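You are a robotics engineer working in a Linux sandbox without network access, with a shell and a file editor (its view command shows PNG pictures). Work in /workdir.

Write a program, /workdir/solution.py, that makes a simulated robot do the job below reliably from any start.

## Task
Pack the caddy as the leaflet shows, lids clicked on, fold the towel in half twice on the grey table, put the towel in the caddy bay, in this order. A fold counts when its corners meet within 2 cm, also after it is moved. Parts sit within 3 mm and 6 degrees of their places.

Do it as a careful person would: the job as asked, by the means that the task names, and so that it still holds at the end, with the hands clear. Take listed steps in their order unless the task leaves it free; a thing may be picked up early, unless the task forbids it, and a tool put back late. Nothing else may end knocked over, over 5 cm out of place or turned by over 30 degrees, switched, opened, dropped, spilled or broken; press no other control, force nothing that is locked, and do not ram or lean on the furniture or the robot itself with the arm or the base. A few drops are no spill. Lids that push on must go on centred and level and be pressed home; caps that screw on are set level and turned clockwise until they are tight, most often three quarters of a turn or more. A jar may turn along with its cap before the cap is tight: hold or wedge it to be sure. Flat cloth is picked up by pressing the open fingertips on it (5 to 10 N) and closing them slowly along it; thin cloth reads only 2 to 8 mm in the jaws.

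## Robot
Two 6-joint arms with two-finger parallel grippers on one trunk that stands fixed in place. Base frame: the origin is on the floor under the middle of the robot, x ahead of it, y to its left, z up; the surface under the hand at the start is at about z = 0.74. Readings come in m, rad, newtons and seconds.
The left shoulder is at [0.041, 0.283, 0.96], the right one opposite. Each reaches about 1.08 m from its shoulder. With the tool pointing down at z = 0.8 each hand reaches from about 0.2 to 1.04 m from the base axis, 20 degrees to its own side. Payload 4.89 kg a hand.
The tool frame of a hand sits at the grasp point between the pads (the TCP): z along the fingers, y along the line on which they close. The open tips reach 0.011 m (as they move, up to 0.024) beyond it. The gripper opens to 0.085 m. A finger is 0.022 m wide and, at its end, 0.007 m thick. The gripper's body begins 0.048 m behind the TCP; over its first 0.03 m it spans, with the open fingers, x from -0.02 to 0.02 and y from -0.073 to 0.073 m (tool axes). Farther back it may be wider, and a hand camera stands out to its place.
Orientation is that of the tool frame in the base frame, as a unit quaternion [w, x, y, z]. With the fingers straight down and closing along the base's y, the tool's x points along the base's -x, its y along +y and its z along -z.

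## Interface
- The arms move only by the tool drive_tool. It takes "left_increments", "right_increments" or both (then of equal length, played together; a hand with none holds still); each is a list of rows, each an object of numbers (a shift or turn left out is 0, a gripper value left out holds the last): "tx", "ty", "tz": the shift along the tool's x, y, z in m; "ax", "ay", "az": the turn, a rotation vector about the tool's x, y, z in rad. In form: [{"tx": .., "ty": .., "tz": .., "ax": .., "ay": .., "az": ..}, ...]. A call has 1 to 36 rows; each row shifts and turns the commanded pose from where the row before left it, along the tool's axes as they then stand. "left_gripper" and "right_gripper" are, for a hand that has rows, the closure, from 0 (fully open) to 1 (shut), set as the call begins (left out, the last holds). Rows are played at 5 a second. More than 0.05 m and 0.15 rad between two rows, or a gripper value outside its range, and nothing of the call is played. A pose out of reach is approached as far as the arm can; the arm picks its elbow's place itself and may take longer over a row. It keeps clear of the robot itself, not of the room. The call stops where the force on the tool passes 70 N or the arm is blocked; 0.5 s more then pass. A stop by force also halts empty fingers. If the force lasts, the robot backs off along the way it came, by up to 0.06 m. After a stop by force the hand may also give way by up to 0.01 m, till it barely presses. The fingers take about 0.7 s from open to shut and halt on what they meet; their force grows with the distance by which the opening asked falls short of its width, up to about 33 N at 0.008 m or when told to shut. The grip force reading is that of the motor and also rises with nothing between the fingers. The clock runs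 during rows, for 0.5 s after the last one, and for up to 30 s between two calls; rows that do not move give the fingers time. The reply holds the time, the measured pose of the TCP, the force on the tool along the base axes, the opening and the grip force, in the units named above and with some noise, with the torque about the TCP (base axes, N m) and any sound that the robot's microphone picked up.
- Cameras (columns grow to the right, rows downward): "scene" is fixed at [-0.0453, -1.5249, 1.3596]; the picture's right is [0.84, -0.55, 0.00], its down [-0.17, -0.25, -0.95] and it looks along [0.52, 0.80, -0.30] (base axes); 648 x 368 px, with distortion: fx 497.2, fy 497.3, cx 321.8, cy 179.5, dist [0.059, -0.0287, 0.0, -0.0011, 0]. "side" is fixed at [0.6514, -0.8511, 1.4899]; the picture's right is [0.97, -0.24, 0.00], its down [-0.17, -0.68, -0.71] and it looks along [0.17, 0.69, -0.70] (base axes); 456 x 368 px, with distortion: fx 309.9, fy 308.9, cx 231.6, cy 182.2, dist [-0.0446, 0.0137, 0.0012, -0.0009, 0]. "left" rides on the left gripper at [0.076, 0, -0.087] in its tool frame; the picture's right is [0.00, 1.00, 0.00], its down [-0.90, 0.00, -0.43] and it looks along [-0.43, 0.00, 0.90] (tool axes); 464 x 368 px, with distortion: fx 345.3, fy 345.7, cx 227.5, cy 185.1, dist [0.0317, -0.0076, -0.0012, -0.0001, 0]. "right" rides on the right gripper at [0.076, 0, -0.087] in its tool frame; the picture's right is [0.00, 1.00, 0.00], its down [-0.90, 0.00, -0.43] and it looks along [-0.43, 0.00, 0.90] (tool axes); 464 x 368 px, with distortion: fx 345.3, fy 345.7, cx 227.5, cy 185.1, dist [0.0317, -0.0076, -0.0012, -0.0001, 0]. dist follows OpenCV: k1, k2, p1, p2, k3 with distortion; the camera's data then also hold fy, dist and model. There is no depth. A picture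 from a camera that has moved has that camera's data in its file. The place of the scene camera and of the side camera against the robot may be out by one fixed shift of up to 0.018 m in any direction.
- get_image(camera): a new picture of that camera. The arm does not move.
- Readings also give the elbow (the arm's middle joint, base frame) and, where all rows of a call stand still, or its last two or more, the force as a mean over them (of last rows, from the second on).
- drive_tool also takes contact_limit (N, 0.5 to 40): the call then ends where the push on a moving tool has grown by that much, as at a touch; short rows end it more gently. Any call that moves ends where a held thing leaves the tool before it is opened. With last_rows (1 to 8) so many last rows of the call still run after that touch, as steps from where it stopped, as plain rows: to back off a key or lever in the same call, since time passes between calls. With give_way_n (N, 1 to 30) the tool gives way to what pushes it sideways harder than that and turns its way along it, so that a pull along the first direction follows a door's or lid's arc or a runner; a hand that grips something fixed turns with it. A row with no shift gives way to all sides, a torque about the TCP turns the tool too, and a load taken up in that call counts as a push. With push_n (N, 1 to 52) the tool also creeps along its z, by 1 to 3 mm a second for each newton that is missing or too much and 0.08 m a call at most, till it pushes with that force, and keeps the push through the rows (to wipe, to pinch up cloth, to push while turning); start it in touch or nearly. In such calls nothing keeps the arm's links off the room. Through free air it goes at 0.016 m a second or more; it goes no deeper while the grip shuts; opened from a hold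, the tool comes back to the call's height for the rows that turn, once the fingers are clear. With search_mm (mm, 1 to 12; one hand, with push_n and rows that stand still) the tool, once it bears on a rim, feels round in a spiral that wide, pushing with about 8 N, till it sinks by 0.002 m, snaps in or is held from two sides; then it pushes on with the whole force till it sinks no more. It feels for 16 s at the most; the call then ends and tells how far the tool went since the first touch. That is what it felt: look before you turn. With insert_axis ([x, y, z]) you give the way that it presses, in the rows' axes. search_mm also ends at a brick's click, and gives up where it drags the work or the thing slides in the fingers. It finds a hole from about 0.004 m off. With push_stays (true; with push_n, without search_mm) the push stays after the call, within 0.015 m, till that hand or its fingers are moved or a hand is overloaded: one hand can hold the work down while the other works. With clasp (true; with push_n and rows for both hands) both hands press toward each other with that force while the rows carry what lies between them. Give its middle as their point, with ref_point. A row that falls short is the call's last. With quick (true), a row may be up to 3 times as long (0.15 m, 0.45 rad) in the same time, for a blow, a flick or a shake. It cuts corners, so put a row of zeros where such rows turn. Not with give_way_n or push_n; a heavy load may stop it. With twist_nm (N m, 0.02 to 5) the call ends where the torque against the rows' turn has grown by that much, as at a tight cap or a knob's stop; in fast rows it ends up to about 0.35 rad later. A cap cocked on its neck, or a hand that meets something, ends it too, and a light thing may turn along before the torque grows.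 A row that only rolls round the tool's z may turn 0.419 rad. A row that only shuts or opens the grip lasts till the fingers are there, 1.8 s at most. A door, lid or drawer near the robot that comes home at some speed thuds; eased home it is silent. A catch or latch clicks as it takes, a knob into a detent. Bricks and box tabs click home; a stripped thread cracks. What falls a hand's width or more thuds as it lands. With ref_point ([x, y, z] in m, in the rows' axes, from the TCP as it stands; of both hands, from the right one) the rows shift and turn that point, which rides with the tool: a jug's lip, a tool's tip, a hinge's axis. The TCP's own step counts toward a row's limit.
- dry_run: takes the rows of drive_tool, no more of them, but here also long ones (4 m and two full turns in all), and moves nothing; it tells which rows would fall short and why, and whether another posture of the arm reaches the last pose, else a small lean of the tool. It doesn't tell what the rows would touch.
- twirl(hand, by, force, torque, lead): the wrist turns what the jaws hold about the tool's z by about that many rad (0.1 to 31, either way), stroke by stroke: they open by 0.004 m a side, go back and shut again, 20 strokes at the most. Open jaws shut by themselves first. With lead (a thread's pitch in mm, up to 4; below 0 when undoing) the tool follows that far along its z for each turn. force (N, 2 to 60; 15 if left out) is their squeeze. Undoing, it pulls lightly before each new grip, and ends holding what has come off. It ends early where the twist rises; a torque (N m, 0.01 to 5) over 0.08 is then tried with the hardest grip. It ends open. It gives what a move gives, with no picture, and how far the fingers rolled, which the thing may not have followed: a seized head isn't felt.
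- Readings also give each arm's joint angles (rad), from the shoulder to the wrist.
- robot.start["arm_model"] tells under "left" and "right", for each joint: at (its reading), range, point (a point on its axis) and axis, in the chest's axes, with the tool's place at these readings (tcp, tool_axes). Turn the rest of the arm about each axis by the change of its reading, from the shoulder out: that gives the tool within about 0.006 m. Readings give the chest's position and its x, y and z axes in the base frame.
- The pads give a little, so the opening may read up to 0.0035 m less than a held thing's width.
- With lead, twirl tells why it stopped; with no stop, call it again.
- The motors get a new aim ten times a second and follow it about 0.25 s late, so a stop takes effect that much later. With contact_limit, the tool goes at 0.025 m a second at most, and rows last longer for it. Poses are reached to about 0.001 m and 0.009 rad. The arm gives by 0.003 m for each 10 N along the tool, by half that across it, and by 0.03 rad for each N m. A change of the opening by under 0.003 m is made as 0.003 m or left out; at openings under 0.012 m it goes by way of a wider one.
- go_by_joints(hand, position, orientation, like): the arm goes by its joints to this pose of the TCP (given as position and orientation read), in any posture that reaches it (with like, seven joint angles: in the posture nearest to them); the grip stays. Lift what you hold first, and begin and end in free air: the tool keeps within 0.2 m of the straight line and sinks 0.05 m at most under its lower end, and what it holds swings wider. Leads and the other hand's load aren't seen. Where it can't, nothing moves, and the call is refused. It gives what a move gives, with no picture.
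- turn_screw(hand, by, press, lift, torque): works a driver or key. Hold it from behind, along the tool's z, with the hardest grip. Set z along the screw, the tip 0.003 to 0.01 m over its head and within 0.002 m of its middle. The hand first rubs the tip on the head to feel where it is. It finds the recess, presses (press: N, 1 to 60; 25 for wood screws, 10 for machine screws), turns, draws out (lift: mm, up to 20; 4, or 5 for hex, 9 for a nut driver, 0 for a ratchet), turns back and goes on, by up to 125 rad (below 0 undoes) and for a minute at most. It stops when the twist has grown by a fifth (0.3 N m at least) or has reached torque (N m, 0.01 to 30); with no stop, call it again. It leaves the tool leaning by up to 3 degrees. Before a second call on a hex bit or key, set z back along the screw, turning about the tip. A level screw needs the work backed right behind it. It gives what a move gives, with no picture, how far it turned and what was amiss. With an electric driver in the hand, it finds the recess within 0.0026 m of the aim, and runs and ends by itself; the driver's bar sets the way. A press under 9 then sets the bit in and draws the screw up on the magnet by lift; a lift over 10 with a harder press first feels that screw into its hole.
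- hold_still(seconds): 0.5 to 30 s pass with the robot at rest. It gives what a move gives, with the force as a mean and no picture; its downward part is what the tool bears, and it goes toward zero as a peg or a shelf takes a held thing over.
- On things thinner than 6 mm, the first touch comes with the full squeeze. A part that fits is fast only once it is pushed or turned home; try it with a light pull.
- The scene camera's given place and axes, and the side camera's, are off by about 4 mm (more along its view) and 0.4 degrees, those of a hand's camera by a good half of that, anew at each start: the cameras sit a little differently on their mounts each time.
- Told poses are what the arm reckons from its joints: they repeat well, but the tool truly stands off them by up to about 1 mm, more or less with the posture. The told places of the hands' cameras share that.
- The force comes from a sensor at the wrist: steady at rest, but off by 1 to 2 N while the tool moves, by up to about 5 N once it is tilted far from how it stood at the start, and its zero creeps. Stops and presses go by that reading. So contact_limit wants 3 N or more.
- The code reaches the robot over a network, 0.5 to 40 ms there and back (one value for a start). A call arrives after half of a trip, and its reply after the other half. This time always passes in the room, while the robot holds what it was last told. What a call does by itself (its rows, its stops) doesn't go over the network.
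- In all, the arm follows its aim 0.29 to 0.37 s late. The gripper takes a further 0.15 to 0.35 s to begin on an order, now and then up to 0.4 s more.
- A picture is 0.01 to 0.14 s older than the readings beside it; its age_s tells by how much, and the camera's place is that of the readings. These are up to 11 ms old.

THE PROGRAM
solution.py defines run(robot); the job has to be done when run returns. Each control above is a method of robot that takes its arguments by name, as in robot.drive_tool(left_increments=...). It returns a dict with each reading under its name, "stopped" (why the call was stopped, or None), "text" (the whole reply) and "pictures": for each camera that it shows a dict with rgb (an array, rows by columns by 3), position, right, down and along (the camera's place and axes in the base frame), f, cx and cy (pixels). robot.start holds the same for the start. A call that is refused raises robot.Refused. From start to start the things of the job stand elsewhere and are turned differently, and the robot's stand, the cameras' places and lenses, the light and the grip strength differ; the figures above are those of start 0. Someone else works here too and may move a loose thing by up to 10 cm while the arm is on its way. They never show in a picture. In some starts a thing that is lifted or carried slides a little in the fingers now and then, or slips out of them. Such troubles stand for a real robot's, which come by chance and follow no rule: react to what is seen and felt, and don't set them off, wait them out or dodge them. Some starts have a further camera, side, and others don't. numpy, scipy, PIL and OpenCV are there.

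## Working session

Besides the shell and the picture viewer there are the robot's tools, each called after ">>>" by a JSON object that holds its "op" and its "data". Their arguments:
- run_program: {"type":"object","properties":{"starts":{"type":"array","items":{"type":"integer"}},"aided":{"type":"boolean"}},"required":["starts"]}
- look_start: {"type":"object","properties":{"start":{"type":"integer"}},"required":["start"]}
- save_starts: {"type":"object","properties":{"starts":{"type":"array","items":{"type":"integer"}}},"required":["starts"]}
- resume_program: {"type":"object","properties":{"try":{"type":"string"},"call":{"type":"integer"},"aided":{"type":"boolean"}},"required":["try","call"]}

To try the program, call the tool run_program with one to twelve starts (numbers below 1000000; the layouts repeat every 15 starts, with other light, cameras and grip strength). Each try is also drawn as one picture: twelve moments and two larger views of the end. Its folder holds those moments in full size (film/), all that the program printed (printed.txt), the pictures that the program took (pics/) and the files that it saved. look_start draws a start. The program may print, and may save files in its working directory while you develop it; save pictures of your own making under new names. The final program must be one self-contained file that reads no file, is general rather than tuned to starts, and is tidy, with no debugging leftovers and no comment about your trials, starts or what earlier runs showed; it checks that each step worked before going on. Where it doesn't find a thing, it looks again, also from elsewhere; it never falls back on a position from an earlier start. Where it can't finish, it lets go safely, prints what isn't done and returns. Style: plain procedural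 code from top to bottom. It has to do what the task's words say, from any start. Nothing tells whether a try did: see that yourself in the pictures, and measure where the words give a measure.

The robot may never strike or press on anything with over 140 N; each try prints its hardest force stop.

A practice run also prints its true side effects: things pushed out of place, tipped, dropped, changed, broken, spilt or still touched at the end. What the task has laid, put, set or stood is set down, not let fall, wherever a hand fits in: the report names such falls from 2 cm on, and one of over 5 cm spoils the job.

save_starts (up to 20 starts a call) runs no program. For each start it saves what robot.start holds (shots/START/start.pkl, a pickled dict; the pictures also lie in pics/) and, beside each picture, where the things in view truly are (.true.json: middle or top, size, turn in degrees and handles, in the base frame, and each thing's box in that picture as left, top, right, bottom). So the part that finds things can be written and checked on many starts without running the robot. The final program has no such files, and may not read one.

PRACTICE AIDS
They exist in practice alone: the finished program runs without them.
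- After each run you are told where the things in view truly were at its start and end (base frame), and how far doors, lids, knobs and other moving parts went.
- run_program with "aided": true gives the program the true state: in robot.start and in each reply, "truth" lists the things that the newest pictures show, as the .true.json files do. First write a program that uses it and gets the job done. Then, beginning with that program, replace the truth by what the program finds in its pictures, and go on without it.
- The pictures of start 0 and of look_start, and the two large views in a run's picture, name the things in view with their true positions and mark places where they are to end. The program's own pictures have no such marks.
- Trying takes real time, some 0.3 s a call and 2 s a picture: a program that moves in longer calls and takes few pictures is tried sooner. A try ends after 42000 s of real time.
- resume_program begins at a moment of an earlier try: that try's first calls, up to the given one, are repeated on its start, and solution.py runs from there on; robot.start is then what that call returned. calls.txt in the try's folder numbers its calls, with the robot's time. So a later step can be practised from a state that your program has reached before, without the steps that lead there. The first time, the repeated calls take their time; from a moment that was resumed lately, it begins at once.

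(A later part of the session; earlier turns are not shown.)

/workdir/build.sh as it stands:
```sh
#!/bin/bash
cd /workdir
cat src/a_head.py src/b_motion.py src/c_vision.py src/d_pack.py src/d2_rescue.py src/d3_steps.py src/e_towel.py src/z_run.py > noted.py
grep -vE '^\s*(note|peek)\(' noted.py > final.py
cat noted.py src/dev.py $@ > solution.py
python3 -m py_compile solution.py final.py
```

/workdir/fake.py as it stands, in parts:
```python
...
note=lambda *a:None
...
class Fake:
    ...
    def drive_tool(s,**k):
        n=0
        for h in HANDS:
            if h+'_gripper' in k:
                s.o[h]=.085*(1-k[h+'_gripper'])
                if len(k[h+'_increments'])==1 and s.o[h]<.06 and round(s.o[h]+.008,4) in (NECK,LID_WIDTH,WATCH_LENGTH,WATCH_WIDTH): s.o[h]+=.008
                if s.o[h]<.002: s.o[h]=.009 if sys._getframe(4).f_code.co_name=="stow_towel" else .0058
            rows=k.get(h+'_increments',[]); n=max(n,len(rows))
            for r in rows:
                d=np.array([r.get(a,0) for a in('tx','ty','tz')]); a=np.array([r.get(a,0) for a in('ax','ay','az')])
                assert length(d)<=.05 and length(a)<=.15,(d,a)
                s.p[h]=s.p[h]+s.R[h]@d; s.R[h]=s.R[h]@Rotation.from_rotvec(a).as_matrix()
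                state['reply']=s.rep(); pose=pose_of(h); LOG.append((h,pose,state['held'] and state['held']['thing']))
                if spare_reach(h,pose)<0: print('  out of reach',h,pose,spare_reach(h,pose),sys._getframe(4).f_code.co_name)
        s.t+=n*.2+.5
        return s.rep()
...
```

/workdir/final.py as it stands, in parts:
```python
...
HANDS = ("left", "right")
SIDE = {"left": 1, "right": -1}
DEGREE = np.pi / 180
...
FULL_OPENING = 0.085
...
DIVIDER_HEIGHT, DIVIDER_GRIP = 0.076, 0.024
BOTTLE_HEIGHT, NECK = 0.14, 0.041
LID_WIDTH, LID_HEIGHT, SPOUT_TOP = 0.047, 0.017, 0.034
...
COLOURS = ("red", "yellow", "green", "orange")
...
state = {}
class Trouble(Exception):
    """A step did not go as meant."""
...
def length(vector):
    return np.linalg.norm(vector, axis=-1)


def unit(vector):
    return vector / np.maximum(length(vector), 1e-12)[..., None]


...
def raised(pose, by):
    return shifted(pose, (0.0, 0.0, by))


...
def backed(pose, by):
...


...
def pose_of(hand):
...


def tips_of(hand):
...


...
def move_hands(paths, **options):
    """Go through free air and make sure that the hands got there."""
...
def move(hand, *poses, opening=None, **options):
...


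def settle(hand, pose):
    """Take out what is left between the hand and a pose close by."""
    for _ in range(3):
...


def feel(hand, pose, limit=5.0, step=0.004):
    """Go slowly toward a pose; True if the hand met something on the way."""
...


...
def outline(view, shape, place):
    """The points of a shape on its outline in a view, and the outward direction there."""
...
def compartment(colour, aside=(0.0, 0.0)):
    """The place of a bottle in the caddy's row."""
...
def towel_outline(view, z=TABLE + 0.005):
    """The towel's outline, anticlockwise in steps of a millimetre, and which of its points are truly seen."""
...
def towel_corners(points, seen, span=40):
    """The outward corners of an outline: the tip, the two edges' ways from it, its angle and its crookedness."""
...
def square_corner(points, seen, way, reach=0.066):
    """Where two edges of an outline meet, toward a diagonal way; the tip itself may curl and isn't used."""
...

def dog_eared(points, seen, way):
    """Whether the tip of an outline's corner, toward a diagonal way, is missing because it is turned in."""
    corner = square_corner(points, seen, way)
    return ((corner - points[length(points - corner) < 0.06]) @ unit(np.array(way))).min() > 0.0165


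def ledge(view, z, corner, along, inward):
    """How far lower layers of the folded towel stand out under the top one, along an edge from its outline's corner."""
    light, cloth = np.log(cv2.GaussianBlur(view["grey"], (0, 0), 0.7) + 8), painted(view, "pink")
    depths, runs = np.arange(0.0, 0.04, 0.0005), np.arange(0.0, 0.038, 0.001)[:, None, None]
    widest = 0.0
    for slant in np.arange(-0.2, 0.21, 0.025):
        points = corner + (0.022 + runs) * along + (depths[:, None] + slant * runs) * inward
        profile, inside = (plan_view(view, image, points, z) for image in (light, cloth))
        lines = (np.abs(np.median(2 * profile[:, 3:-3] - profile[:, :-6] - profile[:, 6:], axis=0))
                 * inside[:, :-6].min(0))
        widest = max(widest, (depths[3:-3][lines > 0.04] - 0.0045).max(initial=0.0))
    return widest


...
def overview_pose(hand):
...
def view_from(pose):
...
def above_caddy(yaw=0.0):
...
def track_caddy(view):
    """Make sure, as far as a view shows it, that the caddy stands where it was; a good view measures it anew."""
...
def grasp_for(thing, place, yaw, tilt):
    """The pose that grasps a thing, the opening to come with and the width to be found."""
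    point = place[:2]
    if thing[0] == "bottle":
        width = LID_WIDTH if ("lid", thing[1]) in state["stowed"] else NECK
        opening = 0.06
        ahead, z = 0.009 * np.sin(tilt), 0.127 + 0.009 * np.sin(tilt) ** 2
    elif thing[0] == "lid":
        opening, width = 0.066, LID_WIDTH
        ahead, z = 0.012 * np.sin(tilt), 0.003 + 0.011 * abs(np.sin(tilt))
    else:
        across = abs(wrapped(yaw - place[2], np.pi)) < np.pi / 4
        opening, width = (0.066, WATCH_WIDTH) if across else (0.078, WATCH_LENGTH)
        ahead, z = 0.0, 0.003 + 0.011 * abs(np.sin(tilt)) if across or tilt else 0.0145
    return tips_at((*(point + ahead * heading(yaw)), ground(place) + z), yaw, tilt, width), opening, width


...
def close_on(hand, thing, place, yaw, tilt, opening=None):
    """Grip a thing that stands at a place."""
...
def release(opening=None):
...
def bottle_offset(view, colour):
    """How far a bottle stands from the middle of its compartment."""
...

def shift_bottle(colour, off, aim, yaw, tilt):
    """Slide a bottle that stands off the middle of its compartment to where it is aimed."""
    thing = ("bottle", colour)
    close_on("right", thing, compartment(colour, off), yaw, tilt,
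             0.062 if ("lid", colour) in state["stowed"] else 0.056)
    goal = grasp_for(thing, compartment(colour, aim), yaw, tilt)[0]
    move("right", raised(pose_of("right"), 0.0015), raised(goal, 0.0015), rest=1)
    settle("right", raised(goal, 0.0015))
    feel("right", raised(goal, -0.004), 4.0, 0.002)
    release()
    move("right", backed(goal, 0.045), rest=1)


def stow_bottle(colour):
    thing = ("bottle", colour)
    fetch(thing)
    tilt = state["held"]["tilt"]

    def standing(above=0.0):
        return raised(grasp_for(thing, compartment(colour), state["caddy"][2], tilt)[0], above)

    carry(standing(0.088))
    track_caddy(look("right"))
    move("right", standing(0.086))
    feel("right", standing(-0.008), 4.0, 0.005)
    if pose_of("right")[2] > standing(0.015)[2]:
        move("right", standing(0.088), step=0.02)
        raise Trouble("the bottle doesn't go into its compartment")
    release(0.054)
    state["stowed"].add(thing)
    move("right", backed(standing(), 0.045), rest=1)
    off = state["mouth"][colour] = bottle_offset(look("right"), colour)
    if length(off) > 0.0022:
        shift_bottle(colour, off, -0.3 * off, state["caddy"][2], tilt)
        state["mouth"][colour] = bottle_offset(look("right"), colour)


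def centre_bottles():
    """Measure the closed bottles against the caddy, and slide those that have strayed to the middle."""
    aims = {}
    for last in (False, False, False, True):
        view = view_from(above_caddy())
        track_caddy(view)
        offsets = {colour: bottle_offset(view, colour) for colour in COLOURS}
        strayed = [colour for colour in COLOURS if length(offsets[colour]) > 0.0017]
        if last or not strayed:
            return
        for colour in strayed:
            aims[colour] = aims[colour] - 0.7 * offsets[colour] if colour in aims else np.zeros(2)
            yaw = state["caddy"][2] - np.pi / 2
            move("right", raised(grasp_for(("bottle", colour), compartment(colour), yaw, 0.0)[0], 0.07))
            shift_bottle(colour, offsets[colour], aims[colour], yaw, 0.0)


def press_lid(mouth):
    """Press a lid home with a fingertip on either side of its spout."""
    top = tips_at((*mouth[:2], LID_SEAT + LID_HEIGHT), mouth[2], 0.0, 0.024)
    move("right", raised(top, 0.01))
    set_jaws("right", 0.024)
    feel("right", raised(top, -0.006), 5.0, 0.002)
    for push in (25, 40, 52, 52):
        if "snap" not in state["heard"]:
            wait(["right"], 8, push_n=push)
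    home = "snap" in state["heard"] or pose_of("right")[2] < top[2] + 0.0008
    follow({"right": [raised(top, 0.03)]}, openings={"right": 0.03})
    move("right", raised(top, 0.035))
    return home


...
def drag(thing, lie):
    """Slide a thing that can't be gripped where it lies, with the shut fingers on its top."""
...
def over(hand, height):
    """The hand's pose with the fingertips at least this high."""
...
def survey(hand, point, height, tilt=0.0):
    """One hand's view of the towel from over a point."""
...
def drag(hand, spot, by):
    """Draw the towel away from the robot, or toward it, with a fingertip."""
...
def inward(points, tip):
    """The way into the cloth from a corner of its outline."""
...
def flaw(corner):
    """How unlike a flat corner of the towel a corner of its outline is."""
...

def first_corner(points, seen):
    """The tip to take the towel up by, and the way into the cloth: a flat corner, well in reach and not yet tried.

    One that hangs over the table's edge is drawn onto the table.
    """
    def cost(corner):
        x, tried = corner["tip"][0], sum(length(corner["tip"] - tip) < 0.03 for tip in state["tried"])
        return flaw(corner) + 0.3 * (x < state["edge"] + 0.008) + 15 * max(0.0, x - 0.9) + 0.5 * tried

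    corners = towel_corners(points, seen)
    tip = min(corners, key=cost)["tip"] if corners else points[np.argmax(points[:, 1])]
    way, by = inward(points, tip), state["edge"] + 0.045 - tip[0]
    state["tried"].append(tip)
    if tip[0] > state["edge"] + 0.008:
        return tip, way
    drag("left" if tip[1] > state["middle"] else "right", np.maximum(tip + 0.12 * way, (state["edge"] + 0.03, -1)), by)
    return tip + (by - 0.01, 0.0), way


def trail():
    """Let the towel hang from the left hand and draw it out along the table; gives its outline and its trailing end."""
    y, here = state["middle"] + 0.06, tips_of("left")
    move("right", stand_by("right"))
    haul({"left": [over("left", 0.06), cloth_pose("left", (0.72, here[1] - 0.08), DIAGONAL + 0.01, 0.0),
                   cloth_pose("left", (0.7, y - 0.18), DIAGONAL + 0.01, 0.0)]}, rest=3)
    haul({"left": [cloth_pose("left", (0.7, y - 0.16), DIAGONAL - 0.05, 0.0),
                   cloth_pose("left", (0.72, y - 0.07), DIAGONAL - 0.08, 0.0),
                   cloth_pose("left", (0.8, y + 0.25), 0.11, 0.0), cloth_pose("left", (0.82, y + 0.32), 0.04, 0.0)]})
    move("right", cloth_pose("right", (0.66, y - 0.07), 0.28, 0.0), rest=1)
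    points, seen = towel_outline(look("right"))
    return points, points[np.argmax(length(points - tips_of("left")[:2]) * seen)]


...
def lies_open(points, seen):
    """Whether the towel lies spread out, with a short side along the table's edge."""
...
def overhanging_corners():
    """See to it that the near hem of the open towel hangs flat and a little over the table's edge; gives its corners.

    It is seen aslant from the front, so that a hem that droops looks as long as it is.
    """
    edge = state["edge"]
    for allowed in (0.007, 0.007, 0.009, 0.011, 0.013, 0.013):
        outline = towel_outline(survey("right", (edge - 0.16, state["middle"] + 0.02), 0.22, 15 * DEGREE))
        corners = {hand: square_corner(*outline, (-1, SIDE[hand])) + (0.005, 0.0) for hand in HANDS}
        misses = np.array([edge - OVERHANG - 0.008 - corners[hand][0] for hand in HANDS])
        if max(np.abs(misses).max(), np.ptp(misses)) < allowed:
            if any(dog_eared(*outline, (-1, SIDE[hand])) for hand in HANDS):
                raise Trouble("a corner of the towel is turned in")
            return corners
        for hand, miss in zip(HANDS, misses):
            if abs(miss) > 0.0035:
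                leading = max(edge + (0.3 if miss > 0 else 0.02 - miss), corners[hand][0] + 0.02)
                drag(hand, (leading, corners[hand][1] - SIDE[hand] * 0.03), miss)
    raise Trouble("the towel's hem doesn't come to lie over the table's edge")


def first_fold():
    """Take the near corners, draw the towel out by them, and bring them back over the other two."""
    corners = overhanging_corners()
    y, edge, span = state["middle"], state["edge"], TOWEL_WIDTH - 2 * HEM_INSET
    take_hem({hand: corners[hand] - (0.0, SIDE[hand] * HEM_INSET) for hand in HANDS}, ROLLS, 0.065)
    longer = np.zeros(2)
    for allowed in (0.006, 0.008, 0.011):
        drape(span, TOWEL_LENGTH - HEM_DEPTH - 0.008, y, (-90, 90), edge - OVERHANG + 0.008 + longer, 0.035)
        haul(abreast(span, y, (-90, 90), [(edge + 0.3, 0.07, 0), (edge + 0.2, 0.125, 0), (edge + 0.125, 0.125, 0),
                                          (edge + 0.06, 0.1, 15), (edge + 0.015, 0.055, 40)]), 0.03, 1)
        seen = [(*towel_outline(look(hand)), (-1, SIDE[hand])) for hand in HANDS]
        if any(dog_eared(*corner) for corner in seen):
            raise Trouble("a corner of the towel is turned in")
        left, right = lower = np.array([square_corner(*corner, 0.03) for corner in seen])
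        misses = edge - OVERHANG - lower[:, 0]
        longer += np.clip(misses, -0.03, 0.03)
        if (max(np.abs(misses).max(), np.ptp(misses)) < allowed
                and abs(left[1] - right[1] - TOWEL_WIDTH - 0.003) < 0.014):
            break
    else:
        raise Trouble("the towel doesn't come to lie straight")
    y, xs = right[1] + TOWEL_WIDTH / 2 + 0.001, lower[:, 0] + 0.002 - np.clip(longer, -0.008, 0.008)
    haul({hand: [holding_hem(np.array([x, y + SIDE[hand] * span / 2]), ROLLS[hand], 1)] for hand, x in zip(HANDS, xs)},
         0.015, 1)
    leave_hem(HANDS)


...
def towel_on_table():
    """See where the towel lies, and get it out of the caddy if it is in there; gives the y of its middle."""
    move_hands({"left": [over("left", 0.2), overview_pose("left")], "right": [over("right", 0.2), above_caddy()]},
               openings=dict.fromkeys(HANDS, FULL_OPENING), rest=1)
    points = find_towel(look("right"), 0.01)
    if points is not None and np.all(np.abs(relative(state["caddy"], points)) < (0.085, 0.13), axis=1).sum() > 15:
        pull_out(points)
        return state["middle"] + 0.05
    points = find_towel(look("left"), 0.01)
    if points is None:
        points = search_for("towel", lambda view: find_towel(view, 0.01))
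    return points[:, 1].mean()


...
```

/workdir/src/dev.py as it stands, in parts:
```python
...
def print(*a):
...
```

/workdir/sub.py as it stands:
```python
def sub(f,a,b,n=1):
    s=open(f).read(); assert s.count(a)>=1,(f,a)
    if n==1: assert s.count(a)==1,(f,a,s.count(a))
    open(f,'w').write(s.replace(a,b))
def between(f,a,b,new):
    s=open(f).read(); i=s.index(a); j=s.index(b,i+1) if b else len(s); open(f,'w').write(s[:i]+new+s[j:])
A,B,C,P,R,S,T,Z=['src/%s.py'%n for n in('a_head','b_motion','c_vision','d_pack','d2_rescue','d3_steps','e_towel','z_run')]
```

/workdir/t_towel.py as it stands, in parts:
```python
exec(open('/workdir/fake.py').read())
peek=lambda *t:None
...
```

```bash
cd /workdir; cat > /tmp/ed.py <<'E'
import sys; sys.path.insert(0,'/workdir')
from sub import *
sub(P,'''    if thing[0] == "bottle":
        width = LID_WIDTH if ("lid", thing[1]) in state["stowed"] else NECK
        opening = 0.06
''','''    if thing[0] == "bottle" and ("lid", thing[1]) in state["stowed"]:
        opening, width = 0.071, BOTTLE_WIDTH
        ahead, z = 0.0, 0.101
    elif thing[0] == "bottle":
        opening, width = 0.06, NECK
''')
sub(A,'BOTTLE_HEIGHT, NECK = 0.14, 0.041','BOTTLE_HEIGHT, BOTTLE_WIDTH, NECK = 0.14, 0.056, 0.041')
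between(P,'def shift_bottle(','def stow_bottle','''def shift_bottle(colour, off, aim, yaw, tilt, opening=None):
    """Move a bottle that stands off the middle of its compartment to where it is aimed."""
    thing = ("bottle", colour)
    close_on("right", thing, compartment(colour, off), yaw, tilt, opening)
    goal = grasp_for(thing, compartment(colour, aim), yaw, tilt)[0]
    move("right", raised(pose_of("right"), 0.0025), raised(goal, 0.0025), rest=1)
    settle("right", raised(goal, 0.0025))
    feel("right", raised(goal, -0.004), 4.0, 0.002)
    release()
    move("right", backed(goal, 0.045), rest=1)


''')
sub(P,'shift_bottle(colour, off, -0.3 * off, state["caddy"][2], tilt)','shift_bottle(colour, off, -0.3 * off, state["caddy"][2], tilt, 0.056)')
between(P,'def centre_bottles(','def press_lid','''def centre_bottles():
    """Measure the closed bottles against the caddy, and move those that have strayed to the middle.

    They are held by their bodies, since a bottle that is held by its lid can lean in the fingers.
    """
    for allowed in (0.0018, 0.002, 0.0022, 0.0025, 0.003):
        view = view_from(above_caddy())
        track_caddy(view)
        offsets = {colour: bottle_offset(view, colour) for colour in COLOURS}
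        strayed = [colour for colour in COLOURS if length(offsets[colour]) > allowed]
        if not strayed:
            return
        for colour in strayed:
            yaw = state["caddy"][2] - np.pi / 2
            above = raised(grasp_for(("bottle", colour), compartment(colour), yaw, 0.0)[0], 0.096)
            move("right", above)
            shift_bottle(colour, offsets[colour], np.zeros(2), yaw, 0.0)
            move("right", above)
    print("Not done: setting every bottle in the middle of its compartment")


''')
between(T,'def first_corner(','def trail','''def first_corner(points, seen):
    """The tip to take the towel up by, and the way into the cloth: a flat corner, well in reach and not yet tried.

    One that hangs over the table's edge is drawn onto the table.
    """
    edge = state["edge"]

    def cost(corner):
        x, tried = corner["tip"][0], sum(length(corner["tip"] - tip) < 0.03 for tip in state["tried"])
        return flaw(corner) + 0.3 * (x < edge + 0.008) + 15 * max(0.0, x - 0.9) + 0.5 * tried

    for _ in range(3):
        corners = towel_corners(points, seen)
        note("heap corners", [(corner["tip"], round(corner["angle"] / DEGREE), round(flaw(corner), 2), round(cost(corner), 2)) for corner in sorted(corners, key=cost)])
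        tip = min(corners, key=cost)["tip"] if corners else points[np.argmax(points[:, 1])]
        if tip[0] > edge + 0.008:
            state["tried"].append(tip)
            return tip, inward(points, tip)
        drag("left", np.maximum(tip + 0.12 * inward(points, tip), (edge + 0.03, -np.inf)), edge + 0.045 - tip[0])
        note("dragged", tip)
        points, seen = towel_outline(survey("left", (edge + 0.03, points[:, 1].mean()), 0.48))
    raise Trouble("no corner of the towel comes to lie on the table")


''')
sub(T,'''    move_hands({"left": [over("left", 0.2), overview_pose("left")], "right": [over("right", 0.2), above_caddy()]},
               openings=dict.fromkeys(HANDS, FULL_OPENING), rest=1)
''','''    for hand in sorted(HANDS, key=lambda hand: -tips_of(hand)[2]):
        lookout = overview_pose(hand) if hand == "left" else above_caddy()
        move(hand, over(hand, 0.2), lookout, opening=FULL_OPENING, rest=1)
''')
between(C,'def dog_eared(','def ledge','''def missing_tip(points, seen, way):
    """How much is missing of an outline's corner, toward a diagonal way, because its tip is turned in."""
    corner = square_corner(points, seen, way)
    note("ear", way, ((corner - points[length(points - corner) < 0.06]) @ unit(np.array(way))).min())
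    return ((corner - points[length(points - corner) < 0.06]) @ unit(np.array(way))).min()


''')
sub(T,'if any(dog_eared(*outline, (-1, SIDE[hand])) for hand in HANDS):','if max(missing_tip(*outline, (-1, SIDE[hand])) for hand in HANDS) > 0.0175:')
sub(T,'if any(dog_eared(*corner) for corner in seen):','if max(missing_tip(*corner) for corner in seen) > 0.013:')
sub(T,'(edge - 0.16, state["middle"] + 0.02)','(edge - 0.16, state["middle"] + 0.005)')
E
python3 /tmp/ed.py; sed -i 's/in (NECK,LID_WIDTH,/in (NECK,BOTTLE_WIDTH,LID_WIDTH,/' fake.py; ./build.sh; awk 'length>120' final.py; grep -n "0\.028\|0\.056" final.py | head -20; python3 t_towel.py 2>&1 | grep -v "^\[" | head -14 | cut -c1-160; python3 t_pack.py 0 3 2>&1 | tail -8 | cut -c1-200; cat t_pack.py | head -30
```

```text
43:BOTTLE_HEIGHT, BOTTLE_WIDTH, NECK = 0.14, 0.056, 0.041
56:OVERHANG, HEM_DEPTH, HEM_INSET, AJAR = 0.019, 0.026, 0.034, 0.028
60:SIZES = {"bottle": (0.0, 0.0, 0.028, BOTTLE_HEIGHT), "lid": (0.0, 0.0, 0.024, SPOUT_TOP),
151:    profile = {"bottle": [(0.028, -0.068), (0.028, 0.042), (NECK / 2, 0.07)],
447:    profile = [(0.028, z) for z in np.arange(0.003, 0.065, 0.01)]
448:    profile += [(0.027, 0.072), (0.025, 0.087), (0.027, 0.102), (0.028, 0.112), (NECK / 2, 0.124),
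463:    edge = [(-0.0315, 0.056), (-0.0157, DIVIDER_HEIGHT), (0.0157, DIVIDER_HEIGHT), (0.0315, 0.056)]
680:        if (not (0.028 < max(sides) < 0.042 and 0.011 < min(sides) < 0.024)
857:    blocks += [(*place, 0.028, 0.0015, 0.0, CADDY_FLOOR + DIVIDER_HEIGHT) for place in state["racked"] + filled_slots()]
865:            radius, top = (0.028, CADDY_FLOOR + BOTTLE_HEIGHT) if kind == "bottle" else (0.02, LID_SEAT + SPOUT_TOP)
887:             (0.082, 0.0, -0.095, 0.028), (0.045, 0.0, -0.115, 0.02)]
1362:        shift_bottle(colour, off, -0.3 * off, state["caddy"][2], tilt, 0.056)
1643:        heights = ((0.066, NECK), (0.038, 0.056), (0.015, 0.052), (-0.015, 0.056), (-0.05, 0.056))
model check 4.343047302853703 4.33
0 0.02 211 max q4 4.46 [8] (np.float64(0.009792601434301567), 'right', (0.753, -0.468, 0.807, 0.073, 0.694, -0.105))
9 0.02 212 max q4 4.46 [8] (np.float64(0.00979260143430071), 'right', (0.751, -0.592, 0.807, -0.012, 0.698, 0.017))
11 0.076 211 max q4 4.61 [8] (np.float64(0.009792601434301591), 'right', (0.78, -0.401, 0.807, -0.024, 0.698, 0.035))
4 0.02 212 max q4 4.46 [8] (np.float64(0.009792601434301952), 'right', (0.77, -0.544, 0.807, -0.0, 0.698, -0.0))
7 0.02 211 max q4 4.46 [8] (np.float64(0.00979260143430164), 'right', (0.774, -0.455, 0.807, -0.0, 0.698, -0.0))
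2 0.02 211 max q4 4.46 [8] (np.float64(0.009792601434301598), 'right', (0.764, -0.5, 0.807, 0.049, 0.696, -0.07))
5 0.068 211 max q4 4.59 [8] (np.float64(0.009792601434300973), 'right', (0.774, -0.405, 0.807, -0.0, 0.698, 0.0))
14 0.074 211 max q4 4.61 [8] (np.float64(0.009792601434301136), 'right', (0.76, -0.403, 0.807, -0.024, 0.698, 0.035))
0 sim 224 cpu 19.8
3 sim 231 cpu 12.9
exec(open('/workdir/fake.py').read())
look=lambda h:None
track_caddy=lambda v:None
sight=lambda v,t:state['loose'][t]
locate=lambda things:things
view_from=lambda pose:travel('right',within_reach('right',pose),opening=.085)
search_for=lambda n,f,first=():state['loose'][WATCH]
fit=lambda views,shape,colour,place,*a:(np.array(place),0,1.0)
_feel=feel
def feel(hand,pose,limit=5,step=.004):
    if sys._getframe(1).f_code.co_name=='click_lid': pose=raised(pose,.007)
    return _feel(hand,pose,limit,step)
ims=[]
for s in map(int,sys.argv[1:]):
    layout(s); LOG.clear(); t0=time.time(); B=obstacles()
    im=np.full((520,1000,3),255,np.uint8); P=lambda p:(int((0.45-p[1])*1000*.95),int((1.1-p[0])*1000*.95))
    g=plan_grid((.85,-.1),.27,.55,.003); m=beside(B,g).min(-1)<0
    for p in g[m]: cv2.circle(im,P(p),2,(190,190,190),-1)
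    try:
        for things in [BOTTLES]*4+[LIDS]*4+[[WATCH]]: stow_next(things)
    except Trouble as t: print('TROUBLE',t)
    print(s,'sim',round(state['robot'].t),'cpu',round(time.time()-t0,1))
    for h,p,t in LOG:
        if t:
            base={'bottle':.845+.04,'lid':.765,'stopwatch':.77}[t[0]]
            cv2.circle(im,P(p),int(2+max(0,p[2]-base)*70),{'bottle':(0,0,255),'lid':(255,0,0),'stopwatch':(0,0,0)}[t[0]],1)
    ims.append(im)
from mont import mont
mont(ims,'v/paths.png',3,.6)
```

```bash
cd /workdir; python3 - <<'E'
import ast,re,collections,builtins
s=open('final.py').read(); t=ast.parse(s)
names=collections.Counter(n.id for n in ast.walk(t) if isinstance(n,ast.Name) and isinstance(n.ctx,ast.Load))
top=[]
for n in t.body:
    if isinstance(n,(ast.FunctionDef,ast.ClassDef)): top.append(n.name)
    elif isinstance(n,ast.Assign): top+=[x.id for y in n.targets for x in ast.walk(y) if isinstance(x,ast.Name)]
    elif isinstance(n,(ast.Import,ast.ImportFrom)): top+=[(a.asname or a.name) for a in n.names]
print('unused top',[n for n in top if not names[n]],'dups',[n for n,c in collections.Counter(top).items() if c>1])
for f in t.body:
    if isinstance(f,ast.FunctionDef):
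        st={n.id for n in ast.walk(f) if isinstance(n,ast.Name) and isinstance(n.ctx,ast.Store)}|{a.arg for g in ast.walk(f) if isinstance(g,(ast.FunctionDef,ast.Lambda)) for a in g.args.args+([g.args.vararg] if g.args.vararg else [])+([g.args.kwarg] if g.args.kwarg else [])}|{g.name for g in ast.walk(f) if isinstance(g,ast.FunctionDef) and g is not f}|{h.name for h in ast.walk(f) if isinstance(h,ast.ExceptHandler) and h.name}
        ld={n.id for n in ast.walk(f) if isinstance(n,ast.Name) and isinstance(n.ctx,ast.Load)}
        if st-ld-{'_'}: print(f.name,'unused',st-ld-{'_'})
        if ld-st-set(top)-set(dir(builtins)): print(f.name,'UNDEFINED',ld-st-set(top)-set(dir(builtins)))
keys=collections.Counter(re.findall(r'state\["(\w+)"\]',s)); print(keys)
print([l for l in s.split('\n') if re.search(r'truth|peek|note\(|open\(|pickle|start \d|trial|debug',l)])
print(re.findall(r'\n\n\n\n.*',s), s[-80:])
E
grep -n "print(" final.py; grep -n "^#" final.py
```

```text
unused top ['run'] dups ['drag']
move UNDEFINED {'opening'}
attempt UNDEFINED {'tries'}
alone UNDEFINED {'opening'}
lies_open unused {'seen'}
Counter({'caddy': 30, 'held': 21, 'edge': 17, 'loose': 16, 'fallen': 15, 'stowed': 13, 'middle': 10, 'pinching': 10, 'racked': 9, 'reply': 8, 'rack': 7, 'heard': 5, 'mount': 4, 'filled': 4, 'mouth': 4, 'robot': 3, 'white': 3, 'leaflet': 3, 'failed': 3, 'order': 2, 'towel': 2, 'tried': 2})
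['    def misses(trial, marks):', '        values[chosen] = trial', '            trials = np.repeat(lies, tries, 0)', '            sizes = blur * (np.arange(len(trials)) % tries > 0)[:, None] * random.uniform(0.2, 1.0, (len(trials), 1))', '            turns, shifts = random.normal(size=(2, len(trials), 3)) * sizes', '            trials = lie_of(Rotation.from_rotvec(35 * turns).as_matrix() @ trials[:, :3, :3], trials[:, :3, 3] + shifts)', '            table = scores_of(trials, blur).reshape(count, tries)', '            lies, scores = trials[np.arange(count) * tries + table.argmax(1)], table.max(1)', 'def lies_open(points, seen):', '            if setbacks % 3 == 2 or not lies_open(*outline):', '                if not lies_open(*towel_outline(survey("left", (x, y), 0.48))):']
['\n\n\n\n# ---------------------------------------------------------------- the job'] y_off, stand_clear):
            with suppress(Trouble):
                step()

1384:    print("Not done: setting every bottle in the middle of its compartment")
1423:        print("Not done: no click from the", name_of(thing))
1860:            print("Trying again:", trouble)
2346:            print("Trying again:", trouble)
2370:        print("Stopped:", trouble)
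2371:        print("Not done:", "; ".join(name for _, name in steps))
26:# The arms and grippers.
34:# The caddy, from the middle of its bay: x toward the bottle row, y to the left.
41:# The parts.
53:# The grip on the towel's faces where its hem overhangs the table.
59:# The room that the parts take: half sides, rounding and height.
64:# Hue (degrees), its tolerance, and the least and most saturation.
80:# ---------------------------------------------------------------- geometry
217:# ---------------------------------------------------------------- moving
322:# ---------------------------------------------------------------- seeing
422:# A shape is a list of convex parts; each part is given by the closed loops that span it.
552:# ---------------------------------------------------------------- finding the things
838:# ---------------------------------------------------------------- keeping clear
968:# ---------------------------------------------------------------- taking stock
1048:# ---------------------------------------------------------------- dividers
1118:# ---------------------------------------------------------------- picking up and setting down
1319:# ---------------------------------------------------------------- bottles, lids and stopwatch
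1461:# ---------------------------------------------------------------- finding what has fallen
1636:# ---------------------------------------------------------------- picking up what has fallen
1796:# ---------------------------------------------------------------- packing
1902:# ---------------------------------------------------------------- handling cloth
2063:# ---------------------------------------------------------------- spreading the towel
2169:# ---------------------------------------------------------------- folding
2351:# ---------------------------------------------------------------- the job
```

```bash
cd /workdir; sed -i 's/\bdrag(/nudge(/' src/e_towel.py; python3 - <<'E'
import sys; sys.path.insert(0,'/workdir')
from sub import *
sub(T,'def lies_open(points, seen):','def lies_open(points):')
sub(T,'not lies_open(*outline)','not lies_open(outline[0])')
sub(T,'lies_open(*towel_outline(survey("left", (x, y), 0.48)))','lies_open(towel_outline(survey("left", (x, y), 0.48))[0])')
s=open(T).read().rstrip('\n')+'\n'; open(T,'w').write(s)
s=open(Z).read().lstrip('\n'); open(Z,'w').write('\n\n'+s)
E
./build.sh; cat > lint.py <<'E'
import ast,re,collections,builtins
s=open('final.py').read(); t=ast.parse(s)
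names=collections.Counter(n.id for n in ast.walk(t) if isinstance(n,ast.Name) and isinstance(n.ctx,ast.Load))
top=[]
for n in t.body:
    if isinstance(n,(ast.FunctionDef,ast.ClassDef)): top.append(n.name)
    elif isinstance(n,ast.Assign): top+=[x.id for y in n.targets for x in ast.walk(y) if isinstance(x,ast.Name)]
    elif isinstance(n,(ast.Import,ast.ImportFrom)): top+=[(a.asname or a.name) for a in n.names]
print('unused top',[n for n in top if not names[n]],'dups',[n for n,c in collections.Counter(top).items() if c>1])
for f in t.body:
    if isinstance(f,ast.FunctionDef):
        st={n.id for n in ast.walk(f) if isinstance(n,ast.Name) and isinstance(n.ctx,ast.Store)}|{a.arg for a in ast.walk(f) if isinstance(a,ast.arg)}|{g.name for g in ast.walk(f) if isinstance(g,ast.FunctionDef) and g is not f}|{h.name for h in ast.walk(f) if isinstance(h,ast.ExceptHandler) and h.name}
        ld={n.id for n in ast.walk(f) if isinstance(n,ast.Name) and isinstance(n.ctx,ast.Load)}
        if st-ld-{'_'}: print(f.name,'unused',st-ld-{'_'})
        if ld-st-set(top)-set(dir(builtins)): print(f.name,'UNDEFINED',ld-st-set(top)-set(dir(builtins)))
        sh=st&set(top)
        if sh: print(f.name,'shadows',sh)
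print('blank',re.findall(r'\n\n\n\n.*',s),'long',[l for l in s.split('\n') if len(l)>120],'tail',repr(s[-30:]))
E
python3 lint.py; python3 t_towel.py 2>&1 | grep -v "^\[" | head -4 | cut -c1-160; grep -n "nudge\|drag(" final.py; sed -n '/^def drag/,/^def rescue/p' final.py | head -5
```

```text
unused top ['run'] dups []
within_reach shadows {'inward'}
on_level shadows {'sight'}
towel_corners shadows {'spread'}
ledge shadows {'inward'}
overhanging_corners shadows {'outline'}
fold_and_stow shadows {'outline'}
blank [] long [] tail 'uble):\n                step()\n'
model check 4.343047302853703 4.33
0 0.02 211 max q4 4.46 [8] (np.float64(0.009792601434301567), 'right', (0.753, -0.468, 0.807, 0.073, 0.694, -0.105))
9 0.02 212 max q4 4.46 [8] (np.float64(0.00979260143430071), 'right', (0.751, -0.592, 0.807, -0.012, 0.698, 0.017))
11 0.076 211 max q4 4.61 [8] (np.float64(0.009792601434301591), 'right', (0.78, -0.401, 0.807, -0.024, 0.698, 0.035))
1710:def plan_drag(thing, lie):
1727:def drag(thing, lie):
1729:    blocks, shift, hand = obstacles(thing), plan_drag(thing, lie), "right" if lie[1, 3] < 0.1 else "left"
1762:            drag(thing, lie)
1792:            drag(DIVIDER, lie)
1949:def nudge(hand, spot, by):
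2105:        nudge("left", np.maximum(tip + 0.12 * inward(points, tip), (edge + 0.03, -np.inf)), edge + 0.045 - tip[0])
2197:                nudge(hand, (leading, corners[hand][1] - SIDE[hand] * 0.03), miss)
def drag(thing, lie):
    """Slide a thing that can't be gripped where it lies, with the shut fingers on its top."""
    blocks, shift, hand = obstacles(thing), plan_drag(thing, lie), "right" if lie[1, 3] < 0.1 else "left"
    poses = [cloth_pose(hand, lie[:, 3], lie[2, 3] - TABLE, yaw * DEGREE, opening=0.0) for yaw in range(-90, 91, 30)]
    pose = max(poses, key=lambda pose: min(clearance(blocks, hand, shifted(raised(pose, 0.01), way), 0.0)
```

```bash
cd /workdir; cp final.py solution.py; cp final.py final_026.py; cp -r src src_bak_026; md5sum solution.py
```

```text
03c8d79e5ee8c78d9a54d0b8d82cf8ed  solution.py
```

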